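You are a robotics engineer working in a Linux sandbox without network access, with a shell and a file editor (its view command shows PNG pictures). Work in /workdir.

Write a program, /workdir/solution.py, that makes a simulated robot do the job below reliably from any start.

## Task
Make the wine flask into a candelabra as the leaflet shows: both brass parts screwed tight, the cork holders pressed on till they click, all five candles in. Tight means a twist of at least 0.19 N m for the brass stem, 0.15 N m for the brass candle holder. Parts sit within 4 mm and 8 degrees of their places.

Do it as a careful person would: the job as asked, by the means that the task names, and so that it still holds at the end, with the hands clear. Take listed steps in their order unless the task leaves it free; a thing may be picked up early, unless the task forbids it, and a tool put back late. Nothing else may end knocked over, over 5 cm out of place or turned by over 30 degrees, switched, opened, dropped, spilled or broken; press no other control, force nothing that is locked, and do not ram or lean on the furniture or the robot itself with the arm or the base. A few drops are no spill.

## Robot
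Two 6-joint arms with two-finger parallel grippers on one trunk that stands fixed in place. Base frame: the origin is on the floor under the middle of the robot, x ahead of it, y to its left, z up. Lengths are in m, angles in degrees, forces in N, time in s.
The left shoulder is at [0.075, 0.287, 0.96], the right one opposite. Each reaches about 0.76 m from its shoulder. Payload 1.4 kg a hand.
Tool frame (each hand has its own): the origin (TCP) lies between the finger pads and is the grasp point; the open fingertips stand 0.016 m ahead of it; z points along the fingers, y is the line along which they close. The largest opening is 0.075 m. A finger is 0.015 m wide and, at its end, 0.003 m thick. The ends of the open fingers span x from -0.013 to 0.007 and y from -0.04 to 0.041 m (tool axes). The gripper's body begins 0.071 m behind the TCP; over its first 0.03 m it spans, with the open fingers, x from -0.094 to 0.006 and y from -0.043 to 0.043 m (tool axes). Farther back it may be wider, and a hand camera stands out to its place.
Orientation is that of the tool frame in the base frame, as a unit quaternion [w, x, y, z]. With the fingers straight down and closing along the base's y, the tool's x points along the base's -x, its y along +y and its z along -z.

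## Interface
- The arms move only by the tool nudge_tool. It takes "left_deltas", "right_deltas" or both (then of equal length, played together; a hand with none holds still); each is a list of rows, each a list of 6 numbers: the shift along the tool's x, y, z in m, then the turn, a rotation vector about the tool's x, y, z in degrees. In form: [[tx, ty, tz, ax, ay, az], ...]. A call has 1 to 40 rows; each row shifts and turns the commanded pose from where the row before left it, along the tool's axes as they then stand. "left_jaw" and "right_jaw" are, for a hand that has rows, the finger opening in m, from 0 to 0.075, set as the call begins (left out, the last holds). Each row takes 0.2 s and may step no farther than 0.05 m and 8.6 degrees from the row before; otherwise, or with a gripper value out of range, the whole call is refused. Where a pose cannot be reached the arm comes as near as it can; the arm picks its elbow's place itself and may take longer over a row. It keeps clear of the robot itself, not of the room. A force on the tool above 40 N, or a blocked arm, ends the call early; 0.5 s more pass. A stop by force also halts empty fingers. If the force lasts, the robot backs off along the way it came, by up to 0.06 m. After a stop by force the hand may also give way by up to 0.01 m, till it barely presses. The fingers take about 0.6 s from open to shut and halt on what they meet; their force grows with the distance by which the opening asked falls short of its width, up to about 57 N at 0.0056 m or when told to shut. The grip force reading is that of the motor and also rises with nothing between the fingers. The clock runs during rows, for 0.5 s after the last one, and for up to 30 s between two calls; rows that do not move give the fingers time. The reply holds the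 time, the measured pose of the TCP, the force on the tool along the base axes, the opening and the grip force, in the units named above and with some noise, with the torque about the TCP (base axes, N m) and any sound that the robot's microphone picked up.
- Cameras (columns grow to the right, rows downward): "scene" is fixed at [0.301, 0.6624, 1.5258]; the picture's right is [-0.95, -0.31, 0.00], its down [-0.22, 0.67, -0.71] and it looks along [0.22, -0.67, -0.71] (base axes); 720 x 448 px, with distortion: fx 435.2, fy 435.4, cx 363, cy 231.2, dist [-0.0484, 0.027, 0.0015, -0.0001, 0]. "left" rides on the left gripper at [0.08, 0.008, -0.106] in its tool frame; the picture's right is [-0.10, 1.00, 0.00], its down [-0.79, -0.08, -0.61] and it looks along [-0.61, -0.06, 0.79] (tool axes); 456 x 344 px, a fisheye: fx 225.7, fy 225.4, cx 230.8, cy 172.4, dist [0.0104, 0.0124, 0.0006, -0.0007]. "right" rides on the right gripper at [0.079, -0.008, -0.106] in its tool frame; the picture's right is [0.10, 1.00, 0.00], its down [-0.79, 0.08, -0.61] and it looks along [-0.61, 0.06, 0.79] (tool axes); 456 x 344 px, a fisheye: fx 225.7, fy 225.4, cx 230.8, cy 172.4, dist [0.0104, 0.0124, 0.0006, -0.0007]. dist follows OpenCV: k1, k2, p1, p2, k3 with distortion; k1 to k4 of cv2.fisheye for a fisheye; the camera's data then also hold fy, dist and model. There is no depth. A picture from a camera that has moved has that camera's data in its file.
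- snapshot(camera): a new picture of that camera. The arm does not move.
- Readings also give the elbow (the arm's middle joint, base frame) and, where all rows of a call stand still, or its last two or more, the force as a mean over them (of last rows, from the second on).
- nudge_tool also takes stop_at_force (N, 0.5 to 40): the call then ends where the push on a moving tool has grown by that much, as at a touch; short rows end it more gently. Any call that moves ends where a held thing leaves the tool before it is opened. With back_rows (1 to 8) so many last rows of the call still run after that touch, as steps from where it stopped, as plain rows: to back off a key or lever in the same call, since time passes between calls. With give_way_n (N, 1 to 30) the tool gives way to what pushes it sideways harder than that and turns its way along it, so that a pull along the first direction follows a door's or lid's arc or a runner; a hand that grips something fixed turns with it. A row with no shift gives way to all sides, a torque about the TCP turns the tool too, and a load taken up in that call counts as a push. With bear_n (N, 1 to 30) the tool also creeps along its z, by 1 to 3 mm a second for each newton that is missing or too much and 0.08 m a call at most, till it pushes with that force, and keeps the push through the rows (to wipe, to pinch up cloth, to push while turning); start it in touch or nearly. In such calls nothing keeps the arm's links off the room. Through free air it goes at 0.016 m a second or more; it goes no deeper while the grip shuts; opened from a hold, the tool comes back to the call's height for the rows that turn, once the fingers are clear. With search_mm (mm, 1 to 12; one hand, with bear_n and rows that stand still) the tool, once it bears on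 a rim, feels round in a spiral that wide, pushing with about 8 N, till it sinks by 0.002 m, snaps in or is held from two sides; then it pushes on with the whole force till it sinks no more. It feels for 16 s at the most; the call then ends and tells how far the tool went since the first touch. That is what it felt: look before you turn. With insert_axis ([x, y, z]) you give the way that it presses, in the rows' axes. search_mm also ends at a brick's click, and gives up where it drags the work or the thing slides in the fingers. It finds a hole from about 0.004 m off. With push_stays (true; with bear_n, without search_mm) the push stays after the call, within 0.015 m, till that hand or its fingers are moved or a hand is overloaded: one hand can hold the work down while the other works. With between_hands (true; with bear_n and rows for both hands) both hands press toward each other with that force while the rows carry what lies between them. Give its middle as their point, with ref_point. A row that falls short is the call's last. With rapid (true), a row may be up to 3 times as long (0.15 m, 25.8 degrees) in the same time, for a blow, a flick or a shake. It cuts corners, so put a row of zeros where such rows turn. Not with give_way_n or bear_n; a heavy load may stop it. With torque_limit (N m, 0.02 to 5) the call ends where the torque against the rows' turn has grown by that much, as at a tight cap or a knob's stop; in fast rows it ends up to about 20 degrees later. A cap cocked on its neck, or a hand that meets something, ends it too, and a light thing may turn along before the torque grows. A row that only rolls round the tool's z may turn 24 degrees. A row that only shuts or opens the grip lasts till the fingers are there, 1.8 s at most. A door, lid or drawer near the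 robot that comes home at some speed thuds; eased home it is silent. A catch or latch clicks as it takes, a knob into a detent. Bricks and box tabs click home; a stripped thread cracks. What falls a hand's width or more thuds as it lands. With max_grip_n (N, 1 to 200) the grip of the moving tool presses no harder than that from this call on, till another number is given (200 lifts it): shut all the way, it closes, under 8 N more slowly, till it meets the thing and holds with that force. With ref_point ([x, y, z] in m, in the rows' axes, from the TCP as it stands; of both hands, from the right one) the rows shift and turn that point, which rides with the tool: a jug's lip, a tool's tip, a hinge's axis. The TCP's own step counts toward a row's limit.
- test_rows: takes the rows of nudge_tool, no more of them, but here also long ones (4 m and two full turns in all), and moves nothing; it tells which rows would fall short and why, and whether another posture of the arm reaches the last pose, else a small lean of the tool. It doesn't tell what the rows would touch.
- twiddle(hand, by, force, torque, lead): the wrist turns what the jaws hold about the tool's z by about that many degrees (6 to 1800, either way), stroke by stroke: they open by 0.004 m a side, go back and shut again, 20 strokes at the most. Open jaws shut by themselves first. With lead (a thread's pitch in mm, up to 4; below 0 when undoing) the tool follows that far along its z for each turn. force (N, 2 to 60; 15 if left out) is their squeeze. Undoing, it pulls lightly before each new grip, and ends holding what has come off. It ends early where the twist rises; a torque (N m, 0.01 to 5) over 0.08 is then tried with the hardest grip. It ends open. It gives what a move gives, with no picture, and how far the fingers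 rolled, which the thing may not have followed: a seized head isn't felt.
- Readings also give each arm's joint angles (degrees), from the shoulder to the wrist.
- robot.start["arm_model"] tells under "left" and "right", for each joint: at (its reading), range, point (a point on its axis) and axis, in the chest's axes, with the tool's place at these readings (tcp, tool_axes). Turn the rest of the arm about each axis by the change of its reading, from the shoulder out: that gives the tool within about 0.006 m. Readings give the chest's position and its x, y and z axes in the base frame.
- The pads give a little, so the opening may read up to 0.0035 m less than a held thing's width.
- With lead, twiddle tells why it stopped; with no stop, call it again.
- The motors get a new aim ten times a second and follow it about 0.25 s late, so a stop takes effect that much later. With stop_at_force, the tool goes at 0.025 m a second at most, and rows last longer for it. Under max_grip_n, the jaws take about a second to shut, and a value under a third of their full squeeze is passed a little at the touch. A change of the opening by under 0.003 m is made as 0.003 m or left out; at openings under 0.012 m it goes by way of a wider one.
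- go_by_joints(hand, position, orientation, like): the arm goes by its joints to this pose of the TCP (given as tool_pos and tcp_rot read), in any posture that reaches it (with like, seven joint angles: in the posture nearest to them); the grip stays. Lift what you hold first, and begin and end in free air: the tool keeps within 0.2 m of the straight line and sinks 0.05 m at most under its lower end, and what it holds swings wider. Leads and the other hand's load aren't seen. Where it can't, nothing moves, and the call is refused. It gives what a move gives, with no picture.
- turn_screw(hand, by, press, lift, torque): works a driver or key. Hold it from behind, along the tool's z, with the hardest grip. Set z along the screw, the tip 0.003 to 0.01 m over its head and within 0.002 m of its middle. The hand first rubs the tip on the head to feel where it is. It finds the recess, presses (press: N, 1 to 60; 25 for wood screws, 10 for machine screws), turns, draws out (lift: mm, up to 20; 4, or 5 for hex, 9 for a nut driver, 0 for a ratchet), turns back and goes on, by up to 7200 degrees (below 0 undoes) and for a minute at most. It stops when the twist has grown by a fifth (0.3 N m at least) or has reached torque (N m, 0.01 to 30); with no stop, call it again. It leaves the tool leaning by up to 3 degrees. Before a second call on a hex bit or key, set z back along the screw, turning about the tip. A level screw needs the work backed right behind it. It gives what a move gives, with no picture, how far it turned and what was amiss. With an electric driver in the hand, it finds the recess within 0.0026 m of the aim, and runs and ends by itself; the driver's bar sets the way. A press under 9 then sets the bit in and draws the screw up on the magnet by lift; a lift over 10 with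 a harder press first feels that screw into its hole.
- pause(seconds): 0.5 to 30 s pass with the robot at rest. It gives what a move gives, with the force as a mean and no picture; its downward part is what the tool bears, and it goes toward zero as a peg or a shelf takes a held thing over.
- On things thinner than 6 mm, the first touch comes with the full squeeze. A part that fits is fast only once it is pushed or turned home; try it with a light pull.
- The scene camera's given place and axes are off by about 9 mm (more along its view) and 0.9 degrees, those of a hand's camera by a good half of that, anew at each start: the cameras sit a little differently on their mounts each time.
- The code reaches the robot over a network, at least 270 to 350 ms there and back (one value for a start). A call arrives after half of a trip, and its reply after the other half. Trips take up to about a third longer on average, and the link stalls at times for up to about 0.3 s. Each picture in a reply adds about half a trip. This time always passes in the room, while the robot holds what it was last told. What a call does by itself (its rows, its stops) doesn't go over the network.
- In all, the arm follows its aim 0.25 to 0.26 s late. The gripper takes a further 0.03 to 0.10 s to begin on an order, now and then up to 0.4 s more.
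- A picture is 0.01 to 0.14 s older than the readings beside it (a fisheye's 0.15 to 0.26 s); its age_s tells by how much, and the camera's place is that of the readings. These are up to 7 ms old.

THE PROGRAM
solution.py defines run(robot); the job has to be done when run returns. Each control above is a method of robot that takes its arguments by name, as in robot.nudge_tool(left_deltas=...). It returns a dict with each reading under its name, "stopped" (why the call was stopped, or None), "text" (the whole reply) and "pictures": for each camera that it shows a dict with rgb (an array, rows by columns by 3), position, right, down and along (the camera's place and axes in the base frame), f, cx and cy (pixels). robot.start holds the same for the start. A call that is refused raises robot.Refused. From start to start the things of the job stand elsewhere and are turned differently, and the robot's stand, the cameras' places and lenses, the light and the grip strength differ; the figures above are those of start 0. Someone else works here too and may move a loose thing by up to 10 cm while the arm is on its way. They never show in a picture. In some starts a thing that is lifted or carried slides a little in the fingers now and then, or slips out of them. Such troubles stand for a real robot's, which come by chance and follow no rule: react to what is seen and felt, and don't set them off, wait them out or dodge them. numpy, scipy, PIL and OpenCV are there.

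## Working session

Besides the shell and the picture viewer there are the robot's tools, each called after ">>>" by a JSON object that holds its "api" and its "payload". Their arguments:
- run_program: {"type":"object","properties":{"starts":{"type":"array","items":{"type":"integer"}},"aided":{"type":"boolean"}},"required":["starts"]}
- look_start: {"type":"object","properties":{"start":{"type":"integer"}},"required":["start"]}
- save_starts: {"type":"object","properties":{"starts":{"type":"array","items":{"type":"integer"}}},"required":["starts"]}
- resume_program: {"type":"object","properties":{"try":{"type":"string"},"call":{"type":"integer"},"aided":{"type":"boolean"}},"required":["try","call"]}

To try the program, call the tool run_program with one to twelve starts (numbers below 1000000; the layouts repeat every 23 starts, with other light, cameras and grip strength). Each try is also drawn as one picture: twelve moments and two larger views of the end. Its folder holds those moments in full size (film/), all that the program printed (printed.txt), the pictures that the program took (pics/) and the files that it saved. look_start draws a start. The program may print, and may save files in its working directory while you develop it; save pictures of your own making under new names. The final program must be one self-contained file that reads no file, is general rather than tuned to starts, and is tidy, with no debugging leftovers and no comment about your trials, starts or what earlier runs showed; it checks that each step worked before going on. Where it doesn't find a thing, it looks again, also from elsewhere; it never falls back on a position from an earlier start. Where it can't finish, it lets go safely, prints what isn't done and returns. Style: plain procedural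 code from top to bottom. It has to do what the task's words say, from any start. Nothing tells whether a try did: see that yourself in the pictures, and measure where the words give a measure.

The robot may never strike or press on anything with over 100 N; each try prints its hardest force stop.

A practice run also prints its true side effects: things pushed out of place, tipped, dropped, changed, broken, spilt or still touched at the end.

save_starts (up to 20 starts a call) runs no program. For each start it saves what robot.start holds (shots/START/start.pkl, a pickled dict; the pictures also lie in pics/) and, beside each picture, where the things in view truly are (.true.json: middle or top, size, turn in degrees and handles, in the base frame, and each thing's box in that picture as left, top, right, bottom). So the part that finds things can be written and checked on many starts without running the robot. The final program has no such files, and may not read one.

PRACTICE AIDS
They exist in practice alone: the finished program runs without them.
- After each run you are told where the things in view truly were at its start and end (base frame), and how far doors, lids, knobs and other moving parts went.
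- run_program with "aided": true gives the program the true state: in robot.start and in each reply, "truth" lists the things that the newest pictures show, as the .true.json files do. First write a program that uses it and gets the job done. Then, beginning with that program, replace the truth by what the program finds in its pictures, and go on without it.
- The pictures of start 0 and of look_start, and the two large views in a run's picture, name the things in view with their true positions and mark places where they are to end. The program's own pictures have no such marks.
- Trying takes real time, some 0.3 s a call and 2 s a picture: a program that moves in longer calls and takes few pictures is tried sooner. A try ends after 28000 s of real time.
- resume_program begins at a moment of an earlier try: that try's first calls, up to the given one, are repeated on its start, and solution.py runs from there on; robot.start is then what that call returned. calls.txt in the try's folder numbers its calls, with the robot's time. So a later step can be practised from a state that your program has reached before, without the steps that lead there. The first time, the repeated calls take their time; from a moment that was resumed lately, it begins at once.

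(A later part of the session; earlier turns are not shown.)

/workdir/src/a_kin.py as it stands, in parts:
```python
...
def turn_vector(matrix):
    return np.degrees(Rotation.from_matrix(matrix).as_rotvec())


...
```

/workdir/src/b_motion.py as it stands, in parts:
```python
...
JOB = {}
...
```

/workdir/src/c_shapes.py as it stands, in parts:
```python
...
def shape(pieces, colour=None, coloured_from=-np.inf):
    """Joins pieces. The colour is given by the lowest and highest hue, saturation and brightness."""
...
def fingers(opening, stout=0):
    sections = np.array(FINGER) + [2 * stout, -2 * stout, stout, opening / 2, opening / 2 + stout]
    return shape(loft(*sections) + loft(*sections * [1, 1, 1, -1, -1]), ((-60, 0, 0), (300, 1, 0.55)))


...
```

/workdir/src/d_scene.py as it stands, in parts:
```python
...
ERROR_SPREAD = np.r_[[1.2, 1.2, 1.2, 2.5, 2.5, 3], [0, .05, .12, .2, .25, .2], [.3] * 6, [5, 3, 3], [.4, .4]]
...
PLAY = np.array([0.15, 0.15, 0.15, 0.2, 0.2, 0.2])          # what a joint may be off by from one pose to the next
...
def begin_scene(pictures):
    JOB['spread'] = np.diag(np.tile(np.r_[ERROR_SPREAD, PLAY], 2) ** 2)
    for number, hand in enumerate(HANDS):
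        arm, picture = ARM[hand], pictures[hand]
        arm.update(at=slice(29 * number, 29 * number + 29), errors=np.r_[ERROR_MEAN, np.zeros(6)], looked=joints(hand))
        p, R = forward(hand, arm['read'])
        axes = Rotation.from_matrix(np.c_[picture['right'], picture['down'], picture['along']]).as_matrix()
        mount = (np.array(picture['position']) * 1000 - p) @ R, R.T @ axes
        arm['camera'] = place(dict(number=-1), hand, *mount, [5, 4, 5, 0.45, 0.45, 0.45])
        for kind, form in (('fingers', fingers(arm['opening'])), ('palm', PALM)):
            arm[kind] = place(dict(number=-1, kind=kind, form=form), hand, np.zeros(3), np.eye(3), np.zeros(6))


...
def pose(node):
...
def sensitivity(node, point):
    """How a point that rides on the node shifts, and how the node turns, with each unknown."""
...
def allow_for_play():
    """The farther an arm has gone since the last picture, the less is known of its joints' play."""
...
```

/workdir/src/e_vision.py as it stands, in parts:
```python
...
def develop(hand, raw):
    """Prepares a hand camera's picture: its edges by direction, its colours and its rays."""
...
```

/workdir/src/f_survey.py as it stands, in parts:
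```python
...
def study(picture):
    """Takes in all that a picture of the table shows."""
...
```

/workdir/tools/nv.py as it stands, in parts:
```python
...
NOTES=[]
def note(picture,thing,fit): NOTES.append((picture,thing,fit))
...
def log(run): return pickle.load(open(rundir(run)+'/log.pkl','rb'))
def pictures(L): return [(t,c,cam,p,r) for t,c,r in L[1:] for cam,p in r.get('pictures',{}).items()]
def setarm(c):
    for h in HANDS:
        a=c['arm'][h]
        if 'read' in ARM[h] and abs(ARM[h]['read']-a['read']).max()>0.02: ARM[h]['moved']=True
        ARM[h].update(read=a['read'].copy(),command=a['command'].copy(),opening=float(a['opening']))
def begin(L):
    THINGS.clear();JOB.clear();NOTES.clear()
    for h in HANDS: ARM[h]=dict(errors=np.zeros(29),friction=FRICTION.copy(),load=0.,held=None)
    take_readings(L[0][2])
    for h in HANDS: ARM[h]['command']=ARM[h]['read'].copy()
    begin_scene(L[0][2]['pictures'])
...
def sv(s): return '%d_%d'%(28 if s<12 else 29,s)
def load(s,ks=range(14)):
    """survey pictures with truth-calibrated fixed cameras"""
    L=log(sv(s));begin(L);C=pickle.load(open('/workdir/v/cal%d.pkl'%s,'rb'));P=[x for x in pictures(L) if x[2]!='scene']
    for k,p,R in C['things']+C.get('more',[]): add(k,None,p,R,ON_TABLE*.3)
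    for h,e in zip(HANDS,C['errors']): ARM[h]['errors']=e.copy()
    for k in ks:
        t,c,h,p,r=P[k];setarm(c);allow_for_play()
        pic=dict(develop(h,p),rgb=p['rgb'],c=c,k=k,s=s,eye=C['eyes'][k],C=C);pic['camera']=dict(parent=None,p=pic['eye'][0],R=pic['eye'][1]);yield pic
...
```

```bash
cd /workdir && cat src/z_dev.py tools/nv.py tools/s1.py tools/s5.py
```

```text
# ================================================================ development harness
import pickle as _pickle, time as _time, traceback as _tb, types as _types
np.set_printoptions(precision=2, suppress=True, linewidth=200)
_LOG = []
_OUT = []
_DEV = dict(tag='', calls=0, truth={})


def tag(t):
    _DEV['tag'] = t


def say(*a):
    _OUT.append('[%d|%d] ' % (_DEV['calls'], _DEV.get('pics', 0)) + ' '.join(('%.2f' % x if isinstance(x, float) else str(x)) for x in a))


def keep():
    job = {k: v for k, v in JOB.items() if k != 'robot'}
    _DEV.setdefault('kept', {})[_DEV['calls']] = _pickle.dumps((ARM, job))


def restore(folder, call):
    arm, job = _pickle.loads(_pickle.load(open('/workdir/runs/%s/kept.pkl' % folder, 'rb'))[call])
    ARM.update(arm)
    JOB.update(job)
    _DEV['calls'] = call


_run = run


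def run(robot):
    proxy = _types.SimpleNamespace(start=robot.start, Refused=robot.Refused)
    _LOG.append(('start', {}, robot.start))

    def wrapped(name):
        def call(**k):
            r = getattr(robot, name)(**k)
            _DEV['calls'] += 1
            if name == 'snapshot':
                _DEV['pics'] = _DEV.get('pics', 0) + 1
            if r.get('truth'):
                _DEV['truth'] = r['truth']
            state = {h: {key: np.copy(a.get(key, a['read'])) for key in ('command', 'read', 'errors', 'opening')} for h, a in ARM.items()}
            _LOG.append((name[:4] + ' ' + _DEV['tag'], dict(args=k, arm=state, call=_DEV['calls']), r))
            extra = [x for x in r.get('text', '').split('\n') if not x.startswith(('t:', 'left_', 'right_', 'chest', 'left joints', 'right joints'))]
            if extra and name != 'snapshot':
                say('TEXT', extra)
            return r
        return call
    for name in ('nudge_tool', 'snapshot', 'pause', 'test_rows', 'twiddle', 'go_by_joints'):
        setattr(proxy, name, wrapped(name))
    t0 = _time.time()
    try:
        _run(proxy)
    except Exception:
        say(_tb.format_exc())
        print('EXC', _tb.format_exc()[-300:])
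    finally:
        say('real', _time.time() - t0, 'cpu', _time.process_time())
        _pickle.dump(_LOG, open('log.pkl', 'wb'))
        _pickle.dump(_DEV.get('kept', {}), open('kept.pkl', 'wb'))
        open('say.txt', 'w').write('\n'.join(_OUT) + '\n')
import sys,pickle,glob,time,numpy as np,cv2,types,copy
sys.path.insert(0,'/workdir/tools')
from sheet import sheet,rundir
np.set_printoptions(precision=2,suppress=True,linewidth=200)
NOTES=[]
def note(picture,thing,fit): NOTES.append((picture,thing,fit))
def say(*a): print(*a)
def tag(*a): pass
def keep(): pass
for f in sorted(glob.glob('/workdir/src/[a-y]_*.py')): exec(compile(open(f).read(),f,'exec'))
def log(run): return pickle.load(open(rundir(run)+'/log.pkl','rb'))
def pictures(L): return [(t,c,cam,p,r) for t,c,r in L[1:] for cam,p in r.get('pictures',{}).items()]
def setarm(c):
    for h in HANDS:
        a=c['arm'][h]
        if 'read' in ARM[h] and abs(ARM[h]['read']-a['read']).max()>0.02: ARM[h]['moved']=True
        ARM[h].update(read=a['read'].copy(),command=a['command'].copy(),opening=float(a['opening']))
def begin(L):
    THINGS.clear();JOB.clear();NOTES.clear()
    for h in HANDS: ARM[h]=dict(errors=np.zeros(29),friction=FRICTION.copy(),load=0.,held=None)
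    take_readings(L[0][2])
    for h in HANDS: ARM[h]['command']=ARM[h]['read'].copy()
    begin_scene(L[0][2]['pictures'])
def draw(rgb,fits,sc=2,crop=None,g=0.8):
    im=cv2.resize((255*(rgb/255)**g).astype(np.uint8),None,fx=sc,fy=sc,interpolation=cv2.INTER_CUBIC)
    for f in fits:
        if 'pixels' not in f: continue
        col=(0,0,255) if f.get('good') else (255,0,0) if 'good' in f else (255,255,0)
        u=(f['pixels']+.5)*sc-.5
        for x,y in u.round().astype(int): im[y,x]=col
        x,y=u.mean(0).astype(int);cv2.putText(im,'%s %.0f %.0f'%(f['kind'],100*f['score'],100*f['colour']),(int(x)-30,int(u[:,1].min())-3),0,.4,col)
    return im if crop is None else im[int(crop[1]*sc):int(crop[3]*sc),int(crop[0]*sc):int(crop[2]*sc)]
NAMES={'copper drip pan':'pan','wooden bead':'bead','dark arm':'dark','pale arm':'pale','tin drip dish':'dish','red candle':'red','white candle':'white','brass stem':'stem','brass candle holder':'holder','cork candle holder':'cork'}
def truths(L):
    T={}
    for t,c,r in L:
        for x in r.get('truth') or []:
            if x['name'] in NAMES: T[(NAMES[x['name']],)+tuple(x['centre'])]=x
    return [(k[0],np.array(k[1:])*1e3,x) for k,x in T.items()]
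def replay(run,order=None):
    L=log(run);begin(L);P=[x for x in pictures(L) if x[2]!='scene'];out=[]
    for k in order or [4,3,0,1,2,5,6,11,10,7,8,9,12,13]:
        t,c,h,p,r=P[k];setarm(c);pic=develop(h,p);pic['rgb']=p['rgb'];pic['c']=c;study(pic);pic['eye']=pose(pic['camera']);out.append(pic)
    return L,out
from scipy.spatial import cKDTree
def shape_jac(fit,eye,forms,d):
    """d(normal offset)/d(theta) from pairs of perturbed forms"""
    cols=[];X=fit['points'];Jt=fit['J'][:,:3]
    P0,D0=outline(forms[0],fit['p'],fit['R'],eye);D=unit(D0[cKDTree(P0).query(X)[1]])
    for pair in forms[1:]:
        v=[]
        for f in pair:
            P,Dn=outline(f,fit['p'],fit['R'],eye);Dn=unit(Dn);dd,i=cKDTree(np.c_[P,6*Dn]).query(np.c_[X,6*D]);e=P[i]-X;t=unit(Dn[i]+D);e-=t*(e*t).sum(1)[:,None]
            v.append(np.where(norm(e)<3*d,(e*Jt).sum(1),0))
        cols.append((v[0]-v[1])/(2*d))
    return np.array(cols).T
def variants(f,th,d): return [f(th)]+[(f(th+d*e),f(th-d*e)) for e in np.eye(len(th))]
def sv(s): return '%d_%d'%(28 if s<12 else 29,s)
def load(s,ks=range(14)):
    """survey pictures with truth-calibrated fixed cameras"""
    L=log(sv(s));begin(L);C=pickle.load(open('/workdir/v/cal%d.pkl'%s,'rb'));P=[x for x in pictures(L) if x[2]!='scene']
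    for k,p,R in C['things']+C.get('more',[]): add(k,None,p,R,ON_TABLE*.3)
    for h,e in zip(HANDS,C['errors']): ARM[h]['errors']=e.copy()
    for k in ks:
        t,c,h,p,r=P[k];setarm(c);allow_for_play()
        pic=dict(develop(h,p),rgb=p['rgb'],c=c,k=k,s=s,eye=C['eyes'][k],C=C);pic['camera']=dict(parent=None,p=pic['eye'][0],R=pic['eye'][1]);yield pic
def zoom(pic,f,size=150,mark=True,text=None):
    lo,hi=f['pixels'].min(0),f['pixels'].max(0);c=(lo+hi)/2;sc=size/((hi-lo).max()+12)
    M=np.array([[sc,0,size/2-sc*c[0]],[0,sc,size/2-sc*c[1]]]);im=cv2.warpAffine((255*(pic['rgb']/255)**.75).astype(np.uint8),M,(size,size),flags=cv2.INTER_CUBIC)
    if mark:
        for x,y in ((f['pixels']-c)*sc+size/2).round().astype(int): im[y,x]=(0,255,255)
    cv2.putText(im,text or '%s.%s %.0f %.0f'%(pic.get('s',''),pic['k'],100*f['score'],100*f['colour']),(2,10),0,.38,(0,0,255));return im
from nv import *
for s in eval(sys.argv[1]):
    t0=time.time();L,P=replay(sv(s),[4,3,0,2,5,11,10,7,9,12]);C=pickle.load(open('v/cal%d.pkl'%s,'rb'));T=[(k,p+R@SHAPES[k]['middle']) for k,p,R in C['things']+C['more'] if k not in('red','white')]
    mine=[t for t in THINGS if t['parent'] is None];pairs=[];miss=[]
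    for k,p in T:
        c=[t for t in mine if t['kind']==k and norm(middle(t)-p)<35]
        if c: pairs.append((k,p,middle(c[0])));mine=[t for t in mine if t is not c[0]]
        else: miss.append(k+str(p[:2].round()))
    A=np.array([p[1] for p in pairs]);B=np.array([p[2] for p in pairs]);r=Rotation.align_vectors(A-A.mean(0),B-B.mean(0))[0];e=norm(r.apply(B-B.mean(0))-A+A.mean(0))
    print(s,'%.0fs'%(time.time()-t0),'off',(B-A).mean(0)[:2].round(),'err %.1f max %.1f %s'%(np.median(e),e.max(),pairs[e.argmax()][0]),'MISS',*miss,'corks',len(every('cork')),'EXTRA',*['%s%s%.1f'%(t['kind'],middle(t)[:2].round(),t['belief']) for t in mine if t['kind']!='cork' or len(every('cork'))!=4])
if len(sys.argv)>2: sheet([draw(P[k]['rgb'],[f for p,t,f in NOTES if p is P[k] and f['kind']!='fingers'],2,(0,0,456,240)) for k in eval(sys.argv[2])],2)
from nv import *
ims=[]
for s,ks in eval(sys.argv[1]):
    L,P=replay(sv(s),[4,3,0,2,5,11,10,7,9,12])
    ims+=[draw(P[k]['rgb'],[f for p,t,f in NOTES if p is P[k] and f['kind']!='fingers' and (t is not None or f['score']>.5)],1.5,(0,0,456,240)) for k in ks]
sheet(ims,2)
```

```bash
cd /workdir && cat exp/t0.py exp/t5.py exp/t6.py exp/t8.py tools/sheet.py; ls runs; ls start0/pics pics; ls runs/030*
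```

```text
CAL0={'left':[-0.94,0.23,-1.04,-1.04,-2.19,0.38, 0,.07,.03,.39,.5,0, .26,.42,.98,.62,.05,-.04, -10.05,1.54,.19,.24,-.74, -3.42,.79,-.55,-.18,0,-.04],
 'right':[.33,.28,.75,-2.87,.9,-4.96, 0,.07,-.21,.43,.77,.29, .22,.31,.87,.41,.47,.02, -12.22,1.58,1.17,-.28,-1.01, 2.07,-4.52,-6.23,-.05,.09,.03]}
def setup(robot,folder=None,call=None):
    begin_arms(robot)
    for h in HANDS: ARM[h]['errors']=np.array(CAL0[h])
def A(*a): return np.array(a,float)
def go(h,p,R,**k):
    q,m=aim(h,np.array(p,float),R); assert m>1,(h,p,q,m)
    play(h,[q+bearing(h,q)+0.5*np.sign(q-joints(h))*FRICTION],**k)
def st(h,t=''):
    p,R=tool(h);z=R[:,2]
    say(t,h[0],p.round(1),'pitch %.1f'%np.degrees(np.arccos(-z[2])),'yaw %.1f'%(heading(R[:,1])-90),'ytilt %.1f'%np.degrees(R[2,1]),'lag',lag(h).round(1),'op',ARM[h]['opening'],ARM[h]['grip'])
def snap(c,t='',*names):
    tag(t);r=JOB['robot'].snapshot(camera=c)
    for n in names: 
        for x in tr(n): say('   T',n,np.array(x['centre'])*1e3,x['yaw'],x['tilt'],x['foot_top_z'])
    return r
def tr(n):
    T=_DEV['truth'];T=T['things'] if isinstance(T,dict) else T
    return [x for x in T if n in x['name']]
def watch(h,target,yaw,dist=200,pitch=70,dz=10):
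    R=attitude(yaw,pitch);c=np.array(target,float)-dist*level(yaw)+dz*UP
    go(h,c-R@A(80,0,-106),R,still=3)
def radial(h,c): return heading(np.array(c[:2])-SHOULDER[h][:2])
def to(h,c,R,G=(0,0,0),step=8,fine=True,rise=1.0):
    G=np.array(G,float);glide(h,c-R@G,R,step=step)
    if fine: trim(h,G,c,rise=rise,tolerance=1.0)
def pick(h,c,R,G,w,force=25,up=70):
    G=np.array(G,float);go(h,c-R@G+up*UP,R,jaw=min(75,w+22));to(h,c+12*UP,R,G,rise=4);to(h,c,R,G,step=3);st(h,'at');grip(h,0,force);st(h,'got');to(h,c+up*UP,R,G,fine=False)
def put(h,c,R,G,w,up=70):
    G=np.array(G,float);go(h,c-R@G+up*UP,R);to(h,c+8*UP,R,G,rise=4);to(h,c,R,G,step=3,fine=False);grip(h,min(75,w+15));to(h,c+up*UP,R,G,fine=False)
def held(h,name):
    snap(h,name);p,R=tool(h);x=min(tr(name),key=lambda x:norm(np.array(x['centre'])*1e3-p));G=(np.array(x['centre'])*1e3-p)@R
    say('  held',name,G,np.array(x['centre'])*1e3,'yaw',x['yaw'],'tilt',x['tilt']);return G
def twist(h,G,way=-1):
    q=joints(h);p,R=forward(h,q+np.r_[np.zeros((1,6)),0.01*np.eye(6)])
    J=jacobian(h,q,G);J[:3]*=0.0573
    v=np.linalg.solve(J,[0,0,0,0,0,way]);tau=(lag(h)-bearing(h,q)-FRICTION*np.tanh(v*20))*STIFFNESS
    Pm=np.diag([3,3,6,.1,.1,1.])**2;N=np.diag(FRICTION*STIFFNESS*[.4,.6,.6,.5,.2,.15])**2
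    return Pm@J@np.linalg.solve(J.T@Pm@J+N,tau)
def swing(h,c,G,P,y1,step=6):
    y0=wrap(heading(tool(h)[1][:,1])-90)
    Q=[aim(h,c-attitude(y,P)@G,attitude(y,P)) for y in np.linspace(y0,y1,int(abs(y1-y0)/step)+2)[1:]];assert min(m for q,m in Q)>1
    follow(h,[q for q,m in Q])
def dip(h,G,dz):
    q=joints(h);J=jacobian(h,q,G);n=int(abs(dz)/1.5)+2
    follow(h,[q+np.eye(6)[1]*dz/J[2,1]*s for s in np.linspace(0,1,n)[1:]])
def pt(h,G): p,R=tool(h);return p+R@G
def where(h,name,c):
    snap(h,name);x=min(tr(name),key=lambda x:norm(np.array(x['centre'][:2])*1e3-c[:2]));return np.array(x['centre'])*1e3,x['yaw']
def fetch(h,name,c,R,G,w,force=25,up=70,off=(0,0)):
    G=np.array(G,float)
    for k in range(3):
        go(h,c-R@G+45*UP,R,jaw=min(75,w+22));n=np.r_[where(h,name,c)[0][:2]+off,c[2]];d=norm(n-c);c=n
        if d<10: break
    to(h,c+12*UP,R,G,rise=4);to(h,c,R,G,step=3);grip(h,0,force);st(h,'got');assert ARM[h]['opening']>2;to(h,c+up*UP,R,G,fine=False)
def rub(h,G,top,deep,a0,a1,p5=4,p4=9,n=34):
    q=joints(h);J=jacobian(h,q,G);d=(top-deep-pt(h,G)[2])/J[2,1];c0=ARM[h]['command'].copy();Q=[]
    c=c0.copy();c[3:5]=q[3:5];c[1]=q[1]+ARM[h]['friction'][1]+d
    c[3]+=-1.0*np.degrees(J[2,3])/1000/STIFFNESS[3]
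    Q=[c0+(c-c0)*s for s in (.5,.8,1)]
    for k in range(n):
        a=a0+(a1-a0)*k/n;x=c.copy()
        x[4]+=(FRICTION[4]+a/norm(J[:2,4]))*np.cos(2*np.pi*k/p5);x[3]+=(1.1*FRICTION[3]+a/norm(J[:2,3]))*np.cos(2*np.pi*k/p4);Q.append(x)
    play(h,Q+[c])
def trials(h,G,R,top,plans,n=6,r=1.3):
    for name,f in plans:
        for k in range(n):
            to(h,top+3*UP+r*level(360/n*k+20),R,G,step=3,rise=1.5);a=pt(h,G)
            f();b=pt(h,G);say(name,(a-top).round(1),(b-top).round(1),lag(h).round(1),'IN' if b[2]<top[2]-2 else '')
            fr=ARM[h]['friction'].copy();dip(h,G,top[2]+7-b[2]);ARM[h]['friction']=fr
def feel(h,G,top,a5=3.,a4=1.,p5=4,p4=6,feed=2.5,n=12,sink=5):
    q=joints(h);J=jacobian(h,q,G);c=ARM[h]['command'].copy();c[3:5]=q[3:5];out=-unit(J[:2,3]);tr_=[]
    down=np.eye(6)[1]/-J[2,1];c[1]=q[1]+0.8*FRICTION[1];c+=down*(pt(h,G)[2]-top[2])
    k=np.arange(1,n+1);W=np.zeros((n,6))
    W[:,4]=(FRICTION[4]+a5/norm(J[:2,4]))*np.cos(2*np.pi*k/p5);W[:,3]=(FRICTION[3]+a4/norm(J[:2,3]))*np.sin(2*np.pi*k/p4);W[-1]=0
    for b in range(6):
        play(h,c+W+np.outer(k/n,feed*down),still=0);c+=feed*down;d=pt(h,G)-top;tr_.append('(%.1f %.1f %.1f|%.1f)'%(d[:2]@out,np.cross(np.r_[out,0],d)[2],d[2],lag(h)[1]))
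        if d[2]<-sink and d[:2]@out<3: say('   IN',*tr_);return True
        if d[:2]@out>3: break
    say('   --',*tr_);return False
def trials(h,G,R,top,plans,offs=((-3,0),(-2,1),(-2,-1),(-1,0),(0,1),(0,-1))):
    f0=unit(R[:,2]*[1,1,0])
    for kw in plans:
        say(kw)
        for r,l in offs:
            to(h,top+3*UP+r*f0+l*R[:,1],R,G,step=3,rise=1.5);a=pt(h,G)-top
            feel(h,G,top,**kw);_OUT[-1]+=' from %.1f %.1f'%(a@f0,a@R[:,1])
            fr=ARM[h]['friction'].copy();dip(h,G,top[2]+5-pt(h,G)[2]);ARM[h]['friction']=fr
def thread(h,name,R,top,half,seat,w,sink=4,rel=True,**kw):
    f0=level(radial(h,top));G=held(h,name)-half*UP@R
    for k in range(7):
        to(h,top+10*UP,R,G,rise=3);G=held(h,name)-half*UP@R
        to(h,top+4*UP,R,G,step=3,rise=2)
        if feel(h,G,top,sink=sink,**kw): break
        dip(h,G,8)
    else: raise RuntimeError('no')
    a=pt(h,G);fr=ARM[h]['friction'].copy()
    if a[2]>seat+2: to(h,np.r_[a[:2],seat+1],R,G,step=3,fine=False)
    ARM[h]['friction']=fr;say('  down',pt(h,G)-top,lag(h).round(1))
    if rel:
        grip(h,w+12);snap(h,'on');x=min(tr(name),key=lambda x:norm(np.array(x['centre'])*1e3-top));say('  ON',x['centre'],x['yaw'],x['tilt'],x['foot_top_z'])
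        to(h,np.r_[a[:2],top[2]+12],R,G,fine=False)
    return G
def feel2(h,G,top,a5=3.,bias=1.2,feed=1.2,knock=0.0,n=12,sink=3,start=-2.5):
    q=joints(h);J=jacobian(h,q,G)[:3];c=ARM[h]['command'].copy();tr_=[]
    side=J[:,4]-J[:,3]*J[2,4]/J[2,3];out=np.cross(unit(side),UP);out*=-np.sign(out@J[:,3])
    k=np.arange(1,n+1);W=np.zeros((n,6))
    W[:,4]=(FRICTION[4]+a5/norm(side))*np.sin(2*np.pi*k/4);W[:,3]=-a5/norm(side)*np.sin(2*np.pi*k/4)*J[2,4]/J[2,3]
    W[:,1]=-knock*(1-k%2)
    c[4]=q[4];c[3]=q[3]+(top[2]-pt(h,G)[2])/J[2,3]+FRICTION[3]+bias
    c[1]=q[1]+1.0*FRICTION[1];down=np.eye(6)[1]/-J[2,1]
    for b in range(22):
        q2=joints(h)[1]
        play(h,c+W+np.outer(k/n,feed*down),still=0);c+=feed*down;d=pt(h,G)-top
        tr_.append('(%.1f %.1f %.1f|%.1f %.1f %.1f)'%(d@out,d@unit(side),d[2],c[1]-joints(h)[1],lag(h)[3],(joints(h)[1]-q2)*-J[2,1]))
        c[3]=joints(h)[3]+FRICTION[3]+bias
        if d[2]<-sink: say('   IN',*tr_);return True
        if d@out>3: break
    say('   --',*tr_);return False
def trials2(h,G,R,top,plans,offs=((0,0),(0,1.5))):
    f0=level(radial(h,top));s0=np.cross(UP,f0)
    for kw in plans:
        say(kw)
        for r,l in offs:
            to(h,top+3*UP+r*f0+l*s0,R,G,step=3,rise=1.5);a=pt(h,G)-top
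            feel2(h,G,top,**kw);_OUT[-1]+=' from %.1f %.1f %.1f'%(a@f0,a@s0,a[2])
            fr=ARM[h]['friction'].copy();to(h,np.r_[pt(h,G)[:2],top[2]+8],R,G,step=3,fine=False);ARM[h]['friction']=fr
def run(robot):
    _DEV['calls']=231;setup(robot)
    h='right';R=attitude(41,39.5);G=A(8.43,.64,15.08)+A(0,0,-5)@R;top=A(409,-.3,1006)
    to(h,A(409,0,948),R,G,step=3,fine=False);say(pt(h,G),lag(h));grip(h,72);snap('left','','pan');to(h,top+15*UP,R,G,fine=False)
    go('left',[330,230,1000],attitude(-20,35));watch(h,[409,0,1000],41,dist=300,pitch=65,dz=15)
    h='left';G=A(0,0,10);c=A(676,232,764)-86*level(75)
    go(h,[560,200,900],attitude(-14,40))
    fetch(h,'dark',c,attitude(-14,40),G,6,200,off=-86*level(75)[:2]);held(h,'dark')
    go(h,[500,230,900],attitude(-50,40));put(h,A(416,276,764),attitude(-102,40),G,6);keep()
    P=35
    for name,yb,seat in (('dark',-90,956),('pale',0,956)):
        go(h,[430,280,900],attitude(-13,P));c,ya=where(h,name,A(480,280,0));ya=wrap(ya,180);off=-27*level(ya)
        fetch(h,name,np.r_[c[:2],752]+off,attitude(ya,P),A(0,0,8),14,200,off=off[:2],up=120)
        go(h,[400,200,1045],attitude(-30,P));R=attitude(yb,P);go(h,top+40*UP-27*level(yb),R);keep()
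        thread(h,name,R,top,13.2,seat,18);snap('right');keep()
    for name,c,half,w,seat,g in (('bead',A(400,209,753),12,26,970,6),('dish',A(522,201,749.5),4.5,44,994,11)):
        go(h,[400,200,1045],attitude(-30,P));G=A(0,0,g)
        fetch(h,name,c,attitude(radial(h,c),P),G,w,40,up=120)
        go(h,[400,200,1045],attitude(-30,P));R=attitude(-41,P);go(h,top+40*UP,R);keep()
        thread(h,name,R,top,half,seat,w);snap('right');keep()
def run(robot):
    JOB['robot']=robot;restore('026_start0',840);P=42
    h='right';go(h,[380,-260,1000],attitude(10,P));G=A(0,0,6);c=A(503,-257,760);R=attitude(15,P)
    go(h,c-R@G+45*UP,R,jaw=50);to(h,c+12*UP,R,G,rise=4);to(h,c,R,G,step=3);grip(h,0);p,R=tool(h);G=(A(503,-257,740)-p)@R;G[1]=0;say(G);snap(h)
    to(h,c+120*UP,R,G,fine=False)
    go(h,[400,-200,1050],attitude(20,P));top=A(491.5,-3,982.4);R=attitude(radial(h,top),P);go(h,top+50*UP,R);keep()
    for r,l in ((0,0),(1.5,0),(-1.5,0),(0,2),(0,-2),(1.5,2),(1.5,-2)):
        to(h,top+10*UP,R,G,rise=3)
        to(h,top+4*UP+r*level(radial(h,top))+l*R[:,1],R,G,step=3,rise=2);snap(h);snap('left')
        if feel(h,G,top,sink=2): break
        dip(h,G,8)
    JOB['G']=G;keep();snap(h);snap('left')
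    q0=joints(h)
    for F in range(2,30,2):
        ARM[h]['load']=-F;q=aim(h,pt(h,G)-2*UP-R@G,R)[0];v=np.linalg.solve(jacobian(h,q,G),[0,0,-1,0,0,0])
        play(h,[q+bearing(h,q)+FRICTION*np.tanh(v*30)],still=2)
        snap('left');x=tr('pale')[0];d=pt(h,G)-top;say(F,d,lag(h),x['centre'],x['tilt'])
        if x['tilt']>1 or d[2]<-13: break
    ARM[h]['load']=0;play(h,[joints(h)],still=2);snap(h);grip(h,60);snap(h);snap('left','','pale');keep()
def probe(h,name,way):
    p,R=forward(h,ARM[h]['command']);rows=[]
    for p1,R1 in way:
        rows.append(np.r_[(p1-p)@R/1000,turn_vector(R.T@R1)].tolist());p,R=p1,R1
    try: r=JOB['robot'].test_rows(**{h+'_deltas':rows});say(name,[round(inverse(h,*w)[1]) for w in way[::6]])
    except Exception as e: say(name,e)
def run(robot):
    begin_arms(robot)
    for h in HANDS: go(h,[300,-400*SIDE[h],1030],attitude(0,20))
    h='left'
    for name,y,z,ya,P in (('A',150,750,0,0),('B',0,750,-90,0),('C',0,750,-90,30),('D',100,750,-45,35),('E',0,750,-60,-15)):
        R=attitude(ya,P);probe(h,name,[(A(360,y,900),R)]+[(A(x,y,z),R) for x in range(360,170,-5)])
    R=attitude(-60,0);probe(h,'F',[(A(150,50,z),R) for z in range(1000,880,-4)])
    R=attitude(60,0);probe(h,'G',[(A(300,600,1000),R),(A(150,600,1000),R)]+[(A(150,y,750),R) for y in range(600,430,-5)])
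import sys,glob,pickle,numpy as np,cv2
def lastrun(): return sorted(glob.glob('/workdir/runs/*'))[-1]
def rundir(a):
    a=str(a);n,_,st=a.partition('_')
    n=lastrun().split('/')[-1][:3] if n in('-','') else n
    return sorted(glob.glob(f'/workdir/runs/{int(n):03d}_start{st or "*"}')+glob.glob(f'/workdir/runs/{int(n):03d}_start{st}_*'))[0]
def pics(d):
    L=pickle.load(open(d+'/log.pkl','rb'))
    return [(t,c,p) for t,_,r in L[1:] for c,p in r.get('pictures',{}).items()]
def sheet(ims,cols,out='/workdir/v/a.png'):
    H=max(i.shape[0] for i in ims);W=max(i.shape[1] for i in ims)
    A=np.zeros((H*((len(ims)+cols-1)//cols),W*cols,3),np.uint8)
    for k,i in enumerate(ims): A[k//cols*H:k//cols*H+i.shape[0],k%cols*W:k%cols*W+i.shape[1]]=i
    cv2.imwrite(out,A[:,:,::-1])
if __name__=='__main__':
    P=pics(rundir(sys.argv[1]));sel=eval(sys.argv[2]) if sys.argv[2]!='all' else range(len(P));sc=float(sys.argv[3]);cols=int(sys.argv[4])
    crop=eval(sys.argv[5]) if len(sys.argv)>5 else None
    ims=[]
    for k in sel:
        t,c,p=P[k];im=np.array(p['rgb'])
        if crop: im=im[crop[1]:crop[3],crop[0]:crop[2]]
        elif c=='scene' and any(P[j][1]!='scene' for j in sel): im=cv2.resize(im,(456,284),interpolation=cv2.INTER_AREA)
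        im=cv2.resize(im,None,fx=sc,fy=sc,interpolation=cv2.INTER_CUBIC if sc>1 else cv2.INTER_AREA)
        cv2.putText(im,f'{k} {c} {t[5:]}',(3,12),0,0.45,(255,255,0),1);ims.append(im)
    sheet(ims,cols);print(len(P))
003_start0
004_start0
005_start0
006_start0
007_start0
007_start23
007_start46
008_start0
009_start0
010_start0
011_start0
012_start0
013_start0
014_start0
015_start0
016_start0
017_start0
018_start0
019_start0
020_start0
021_start0
022_start0
023_start0
024_start0
025_start0
026_start0
027_start0
028_start0
028_start1
028_start10
028_start11
028_start2
028_start3
028_start4
028_start5
028_start6
028_start7
028_start8
028_start9
029_start12
029_start13
029_start14
029_start15
029_start16
029_start17
029_start18
029_start19
029_start20
029_start21
029_start22
030_start45
pics:

start0/pics:
000_left.json
000_left.png
000_right.json
000_right.png
000_scene.json
000_scene.png
calls.txt
film
film.png
kept.pkl
log.pkl
pics
printed.txt
say.txt
solution.py
```

View /workdir/start0/pics/000_scene.png

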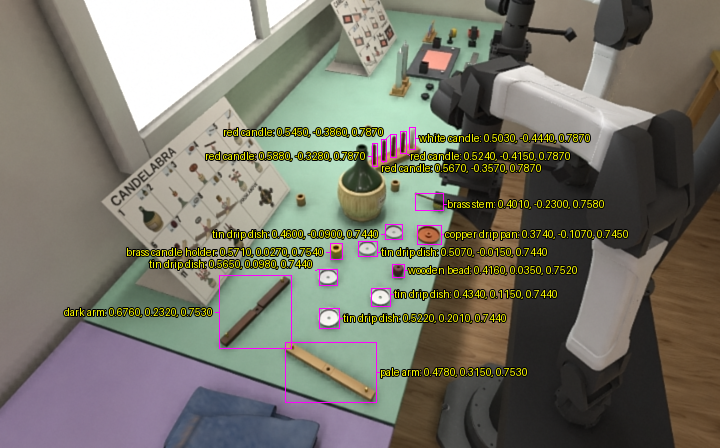

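```bash
cd /workdir && python3 - <<'E'
import re
s=open('src/d_scene.py').read()
s=s.replace("""    JOB['spread'] = np.diag(np.tile(np.r_[ERROR_SPREAD, PLAY], 2) ** 2)
""","""    JOB.update(spread=np.diag(np.tile(np.r_[ERROR_SPREAD, PLAY], 2) ** 2), fallen=set(), unseen=np.ones(GRID.shape[:2]))
""")
s=s.replace("fingers(arm['opening'])","fingers(round(arm['opening'], 1))")
open('src/d_scene.py','w').write(s)
s=open('tools/nv.py').read()
s=s.replace("def note(picture,thing,fit): NOTES.append((picture,thing,fit))","def note(picture,thing,fit): NOTES.append((picture,thing,dict(fit,kind=thing['kind']) if thing else fit))")
s=s.replace("setarm(c);pic=develop(h,p)","setarm(c);allow_for_play();pic=develop(h,p)")
open('tools/nv.py','w').write(s)
E
time ./par tools/s1.py; cat runs/030*/say.txt | cut -c1-300
```

```text
0 5s off [10. -3.] err 0.5 max 1.0 rack MISS corks 3 EXTRA cork[ 512. -261.]2.9 cork[ 397. -374.]2.9 cork[ 669. -508.]0.8
2 6s off [0. 3.] err 0.6 max 1.4 rack MISS corks 3 EXTRA cork[389. -93.]2.8 cork[ 416. -387.]2.8 cork[ 492. -431.]2.7
4 6s off [5. 8.] err 1.0 max 2.6 rack MISS corks 4 EXTRA
6 5s off [-3. -2.] err 1.0 max 2.4 rack MISS corks 4 EXTRA
8 5s off [-5. -0.] err 1.1 max 2.7 rack MISS corks 3 EXTRA cork[ 601. -196.]2.8 cork[ 345. -291.]2.6 cork[ 691. -119.]1.5
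10 6s off [-5.  7.] err 1.1 max 2.2 rack MISS corks 4 EXTRA
12 6s off [ 4. -1.] err 0.8 max 1.7 cork MISS corks 4 EXTRA
14 6s off [-3. -7.] err 0.4 max 1.1 holder MISS corks 4 EXTRA
16 7s off [ 5. -8.] err 0.6 max 1.3 holder MISS stem[ 640. -156.] corks 4 EXTRA holder[ 660. -146.]0.4
18 5s off [-2.  3.] err 0.9 max 3.3 rack MISS corks 4 EXTRA
20 6s off [-10.   2.] err 0.6 max 2.1 rack MISS corks 4 EXTRA
22 6s off [-5. -0.] err 0.9 max 1.6 holder MISS corks 4 EXTRA
1 6s off [-5. -5.] err 1.3 max 4.0 holder MISS corks 4 EXTRA
3 6s off [-9. -3.] err 0.6 max 1.6 rack MISS corks 4 EXTRA
5 6s off [ 3. -4.] err 0.7 max 2.1 holder MISS corks 4 EXTRA
7 5s off [7. 2.] err 1.3 max 1.7 cork MISS corks 4 EXTRA
9 5s off [2. 5.] err 0.8 max 2.9 rack MISS pale[674. 126.] corks 4 EXTRA dark[675. 133.]2.5
11 5s off [ 5. -2.] err 0.7 max 2.3 rack MISS corks 4 EXTRA
13 6s off [-3. -6.] err 1.7 max 2.8 rack MISS corks 4 EXTRA
15 7s off [-7. -8.] err 0.8 max 1.8 holder MISS corks 4 EXTRA
17 6s off [ 6. -4.] err 0.6 max 1.3 holder MISS corks 4 EXTRA
19 5s off [-2. -5.] err 0.5 max 1.7 rack MISS cork[555. -62.] corks 2 EXTRA cork[ 277. -231.]2.9 cork[ 500. -295.]2.9
21 10s off [ 8. -9.] err 10.5 max 19.2 bead MISS pan[ 665. -136.] corks 4 EXTRA dish[336. 188.]0.8 pan[ 681. -168.]2.3
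[5|0] TEXT ["left hand would fall short: row 24, 25, 26, 27, 28, 29, 30, 31, 32, 33, 34, 35, 36, 37, 38, 39 (row 24: the arm would meet the robot's body; short by 0.005 m and 0.0 degrees; no clear posture reaches the last pose from here; it does with the tool turned by [-11.0, 11.0, 0.0] degrees abo
[5|0] A [25, 58, 54, 47, 41, 34, 29]
[6|0] TEXT ["left hand would fall short: row 30, 31, 32, 33, 34, 35, 36, 37, 38, 39 (row 30: the arm would meet the robot's body; short by 0.008 m and 0.0 degrees; no clear posture reaches the last pose from here)"]
[6|0] B [14, 44, 47, 50, 52, 54, 56]
[7|0] TEXT ["left hand would fall short: row 30, 31, 32, 33, 34, 35, 36, 37, 38, 39 (row 30: the arm would meet the robot's body; short by 0.008 m and 0.0 degrees; no clear posture reaches the last pose from here)"]
[7|0] C [48, 60, 54, 48, 43, 38, 34]
[8|0] TEXT ["left hand would fall short: row 21, 22, 23, 24, 25, 26, 27, 28, 29, 30, 31, 32, 33, 34, 35, 36, 37, 38, 39 (row 21: the arm would meet the robot's body; short by 0.007 m and 0.0 degrees; no clear posture reaches the last pose from here)"]
[8|0] D [50, 32, 26, 20, 15, 11, 8]
[9|0] TEXT ['left hand would fall short: row 1, 2, 32, 33, 34, 35, 36, 37, 38, 39 (row 1: joint 4 at its end (1 is at the shoulder); short by 0.053 m and 9.0 degrees; no clear posture reaches the last pose from here)']
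[9|0] E [-27, 15, 20, 25, 28, 31, 34]
[10|0] TEXT ['every row is in reach']
[10|0] F [7, 13, 18, 24, 29]
[11|0] TEXT ['left hand would fall short: row 1, 22, 23, 24, 25, 26, 27, 28, 29, 30, 31, 32, 33, 34, 35, 36 (row 1: joint 4 at its end (1 is at the shoulder); short by 0.018 m and 5.0 degrees; no clear posture reaches the last pose from here; it does with the tool turned by [-13.0, 7.0, 0.0] degrees
[11|0] G [-6, 57, 50, 42, 36, 29]
[11|0] real 3.90 cpu 0.28
real	1m8.742s
user	2m13.450s
sys	0m1.642s
```

```bash
cd /workdir && ./py tools/s5.py "[(21,[0,1,2,3,4,5,6,9])]"
```

```text
(no output)
```

View /workdir/v/a.png

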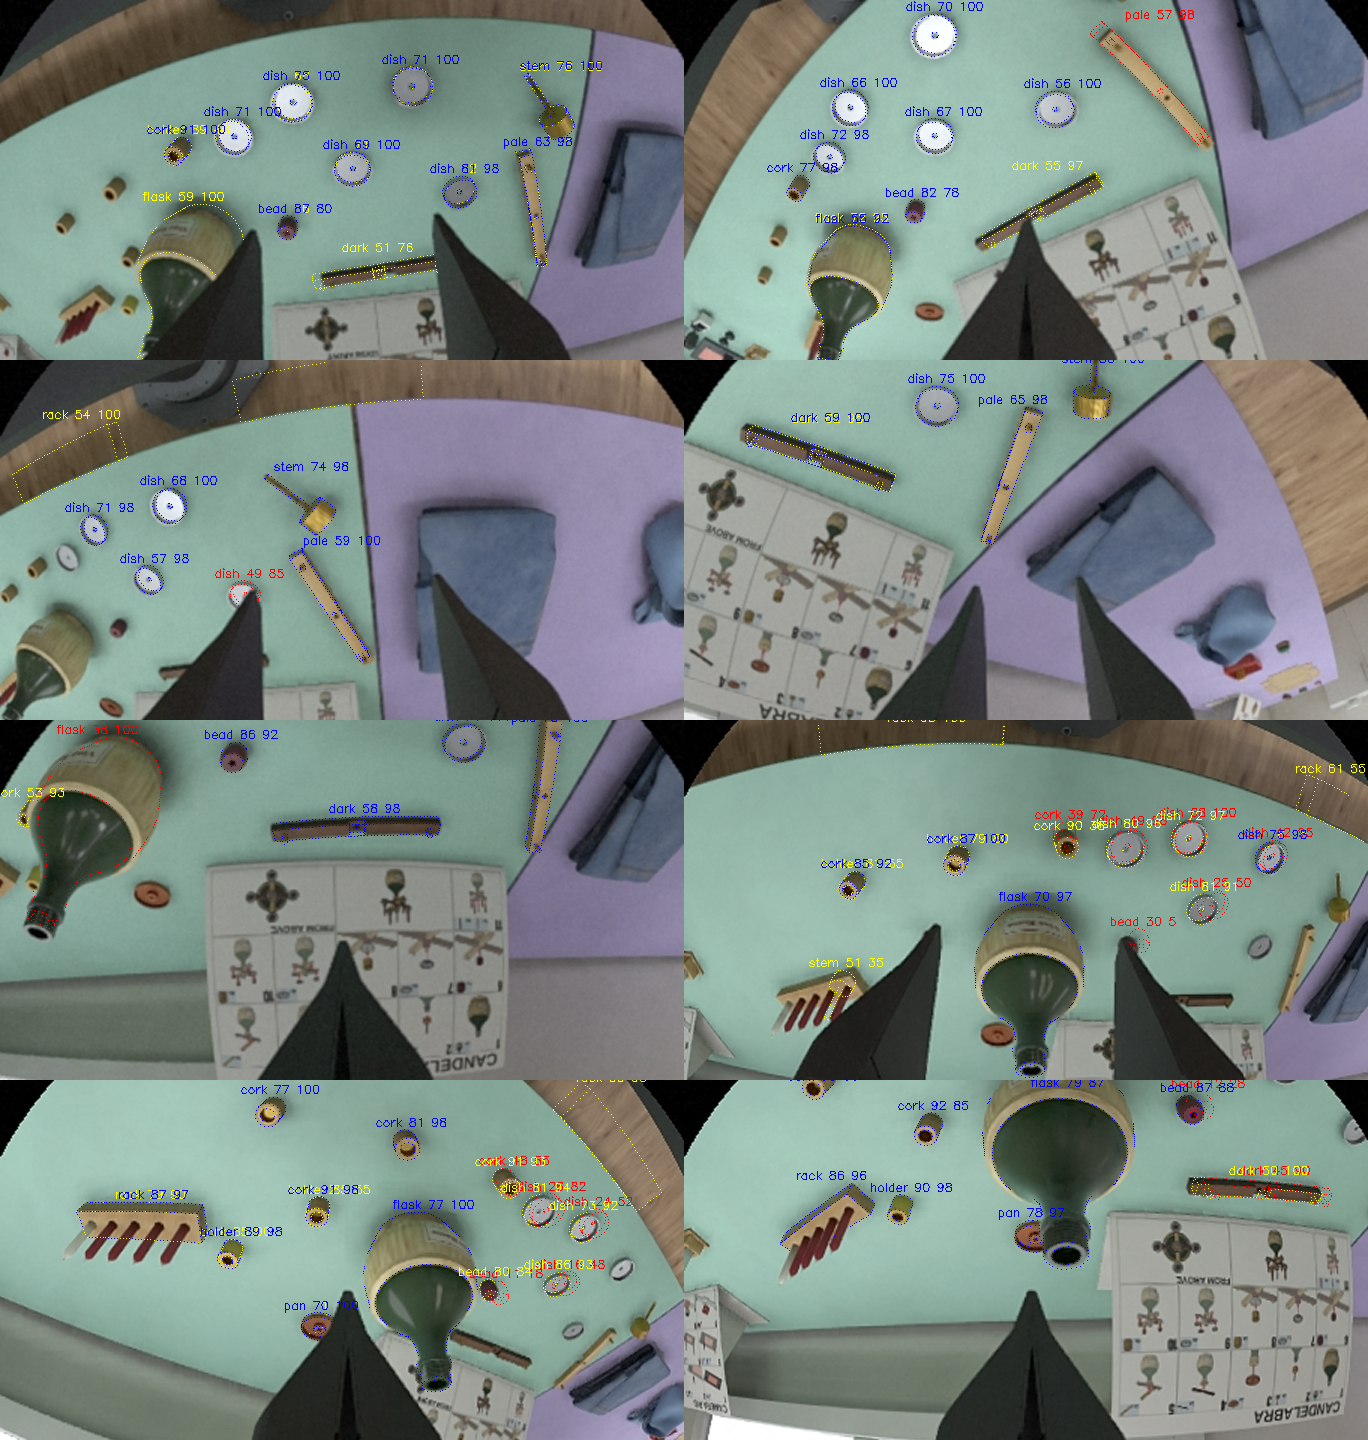

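```bash
cd /workdir && cat > tools/s6.py <<'E'
from nv import *
import nv
s=int(sys.argv[1]);C=pickle.load(open('v/cal%d.pkl'%s,'rb'))
print(C['errors'][0][:23]);print(C['errors'][1][:23])
order=[4,3,0,2,5,11,10,7,9,12]
L=log(sv(s));begin(L);P=[x for x in pictures(L) if x[2]!='scene']
def nt(pic,t,f):
    if t is None or not f['score']: return
    e=pose(pic['camera']);E=C['eyes'][k];J=sensitivity(pic['camera'],e[0]);sd=np.sqrt(np.diag(J@JOB['spread']@J.T))
    print(k,t['kind'],f['good'],'%.2f %.0f'%(f['score'],f['surprise']),(e[0]-E[0]).round(1),turn_vector(e[1]@E[1].T).round(1),'sd',sd[2:5].round(1),f['change'][6].round(2))
nv.note=nt
for k in order[:3]:
    t,c,h,p,r=P[k];setarm(c);allow_for_play();study(develop(h,p))
E
./py tools/s6.py 21
```

```text
[ 0.43  0.25 -1.29  0.69  1.63 -0.58  0.    0.04 -0.03  0.56  0.76  0.1   0.19  0.32  0.89  0.37 -0.1   0.15 -2.4  -1.02  3.26  0.29 -0.24]
[-0.34 -0.43 -0.15 -1.62 -0.44  1.02  0.    0.04  0.07  0.59  0.76  0.1   0.51  0.34  0.83  0.34 -0.14  0.36 -6.86 -0.56  0.43  0.43 -0.65]
4 fingers True 0.63 7 [ 1.   1.3 -1.7] [-1.4  1.5  0.8] sd [8.4 2.7 3. ] -0.38
4 pale True 0.63 16 [ 3.7 -3.7  5.4] [-6.1 -1.2  0.7] sd [6.9 2.  1.4] -0.52
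4 cork True 0.91 2 [ 3.6 -3.   4.7] [-5.7 -1.   0.6] sd [4.8 0.9 1.1] 0.26
4 dish True 0.81 3 [ 3.5 -1.7  4.7] [-5.4 -1.   0.2] sd [4.5 0.8 1. ] -0.12
4 bead True 0.87 3 [ 3.8 -1.5  4.9] [-5.6 -1.2 -0.1] sd [4.4 0.7 1. ] 0.2
4 stem True 0.76 2 [ 3.4 -0.2  5.4] [-5.4 -1.2 -0.5] sd [3.5 0.6 0.8] -0.03
4 dish True 0.69 2 [2.9 0.1 6.6] [-5.5 -1.1 -0.5] sd [3.4 0.6 0.8] -0.15
4 dish True 0.71 4 [1.6 0.7 8.3] [-5.4 -0.8 -0.4] sd [3.2 0.6 0.8] -0.26
4 dish True 0.71 5 [ 0.3  0.4 10.7] [-5.7 -0.5 -0.1] sd [3.1 0.6 0.8] -0.05
4 dish True 0.75 4 [-0.7  0.6 12.1] [-5.6 -0.2  0. ] sd [3.  0.5 0.7] 0.07
3 fingers True 0.59 0 [ 1.2 -1.   3.8] [-5.3 -2.3 -0.5] sd [2.8 0.8 1. ] -0.04
3 bead True 0.82 8 [8.  8.5 2.1] [-3.8 -2.3 -5.1] sd [2.6 0.4 0.8] 0.18
3 pale False 0.57 33 [8.  8.5 2.1] [-3.8 -2.3 -5.1] sd [2.6 0.4 0.8] -0.04
3 dish True 0.56 26 [-1.5  5.9  5.6] [-2.9 -0.3 -4.9] sd [2.5 0.4 0.6] -0.31
3 dish True 0.67 3 [-1.5  3.3  5.2] [-2.9 -0.4 -5.3] sd [2.4 0.4 0.5] -0.0
3 dish True 0.70 1 [-1.4  3.8  5.8] [-2.8 -0.4 -5.5] sd [2.2 0.3 0.5] 0.01
3 dish True 0.72 4 [-2.4  4.3  6.2] [-2.6 -0.6 -6.1] sd [2.1 0.3 0.4] 0.04
3 dish True 0.66 3 [-2.4  4.3  6.2] [-2.5 -0.7 -6.4] sd [2.  0.3 0.4] 0.01
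3 cork True 0.77 4 [-3.9  3.6  6.4] [-2.4 -0.8 -6.3] sd [2.  0.3 0.4] 0.21
3 flask True 0.55 27 [-4.3  3.6  6.6] [-1.9 -0.3 -5.7] sd [1.9 0.3 0.3] 0.98
0 fingers True 0.64 3 [-2.9  0.8  4.6] [-2.5 -1.3 -5.6] sd [2.3 0.5 0.5] -0.33
0 stem True 0.74 7 [0.5 0.7 2.2] [-1.6 -1.5 -4.2] sd [2.1 0.4 0.4] 0.1
0 pale True 0.59 20 [-1.   2.1  2.9] [-1.5 -1.7 -3.7] sd [2.  0.3 0.3] -0.35
0 dish False 0.49 11 [-1.   2.1  2.9] [-1.5 -1.7 -3.7] sd [2.  0.3 0.3] -0.53
0 dish True 0.57 19 [-2.7  0.5  5.2] [-0.4 -1.4 -3. ] sd [1.9 0.2 0.3] -0.29
0 dish True 0.68 13 [-0.8  1.9  4.9] [-0.2 -1.5 -3.2] sd [1.9 0.2 0.3] -0.07
0 dish True 0.71 2 [-0.1  1.9  5.2] [-0.3 -1.5 -3.3] sd [1.9 0.2 0.3] -0.17
```

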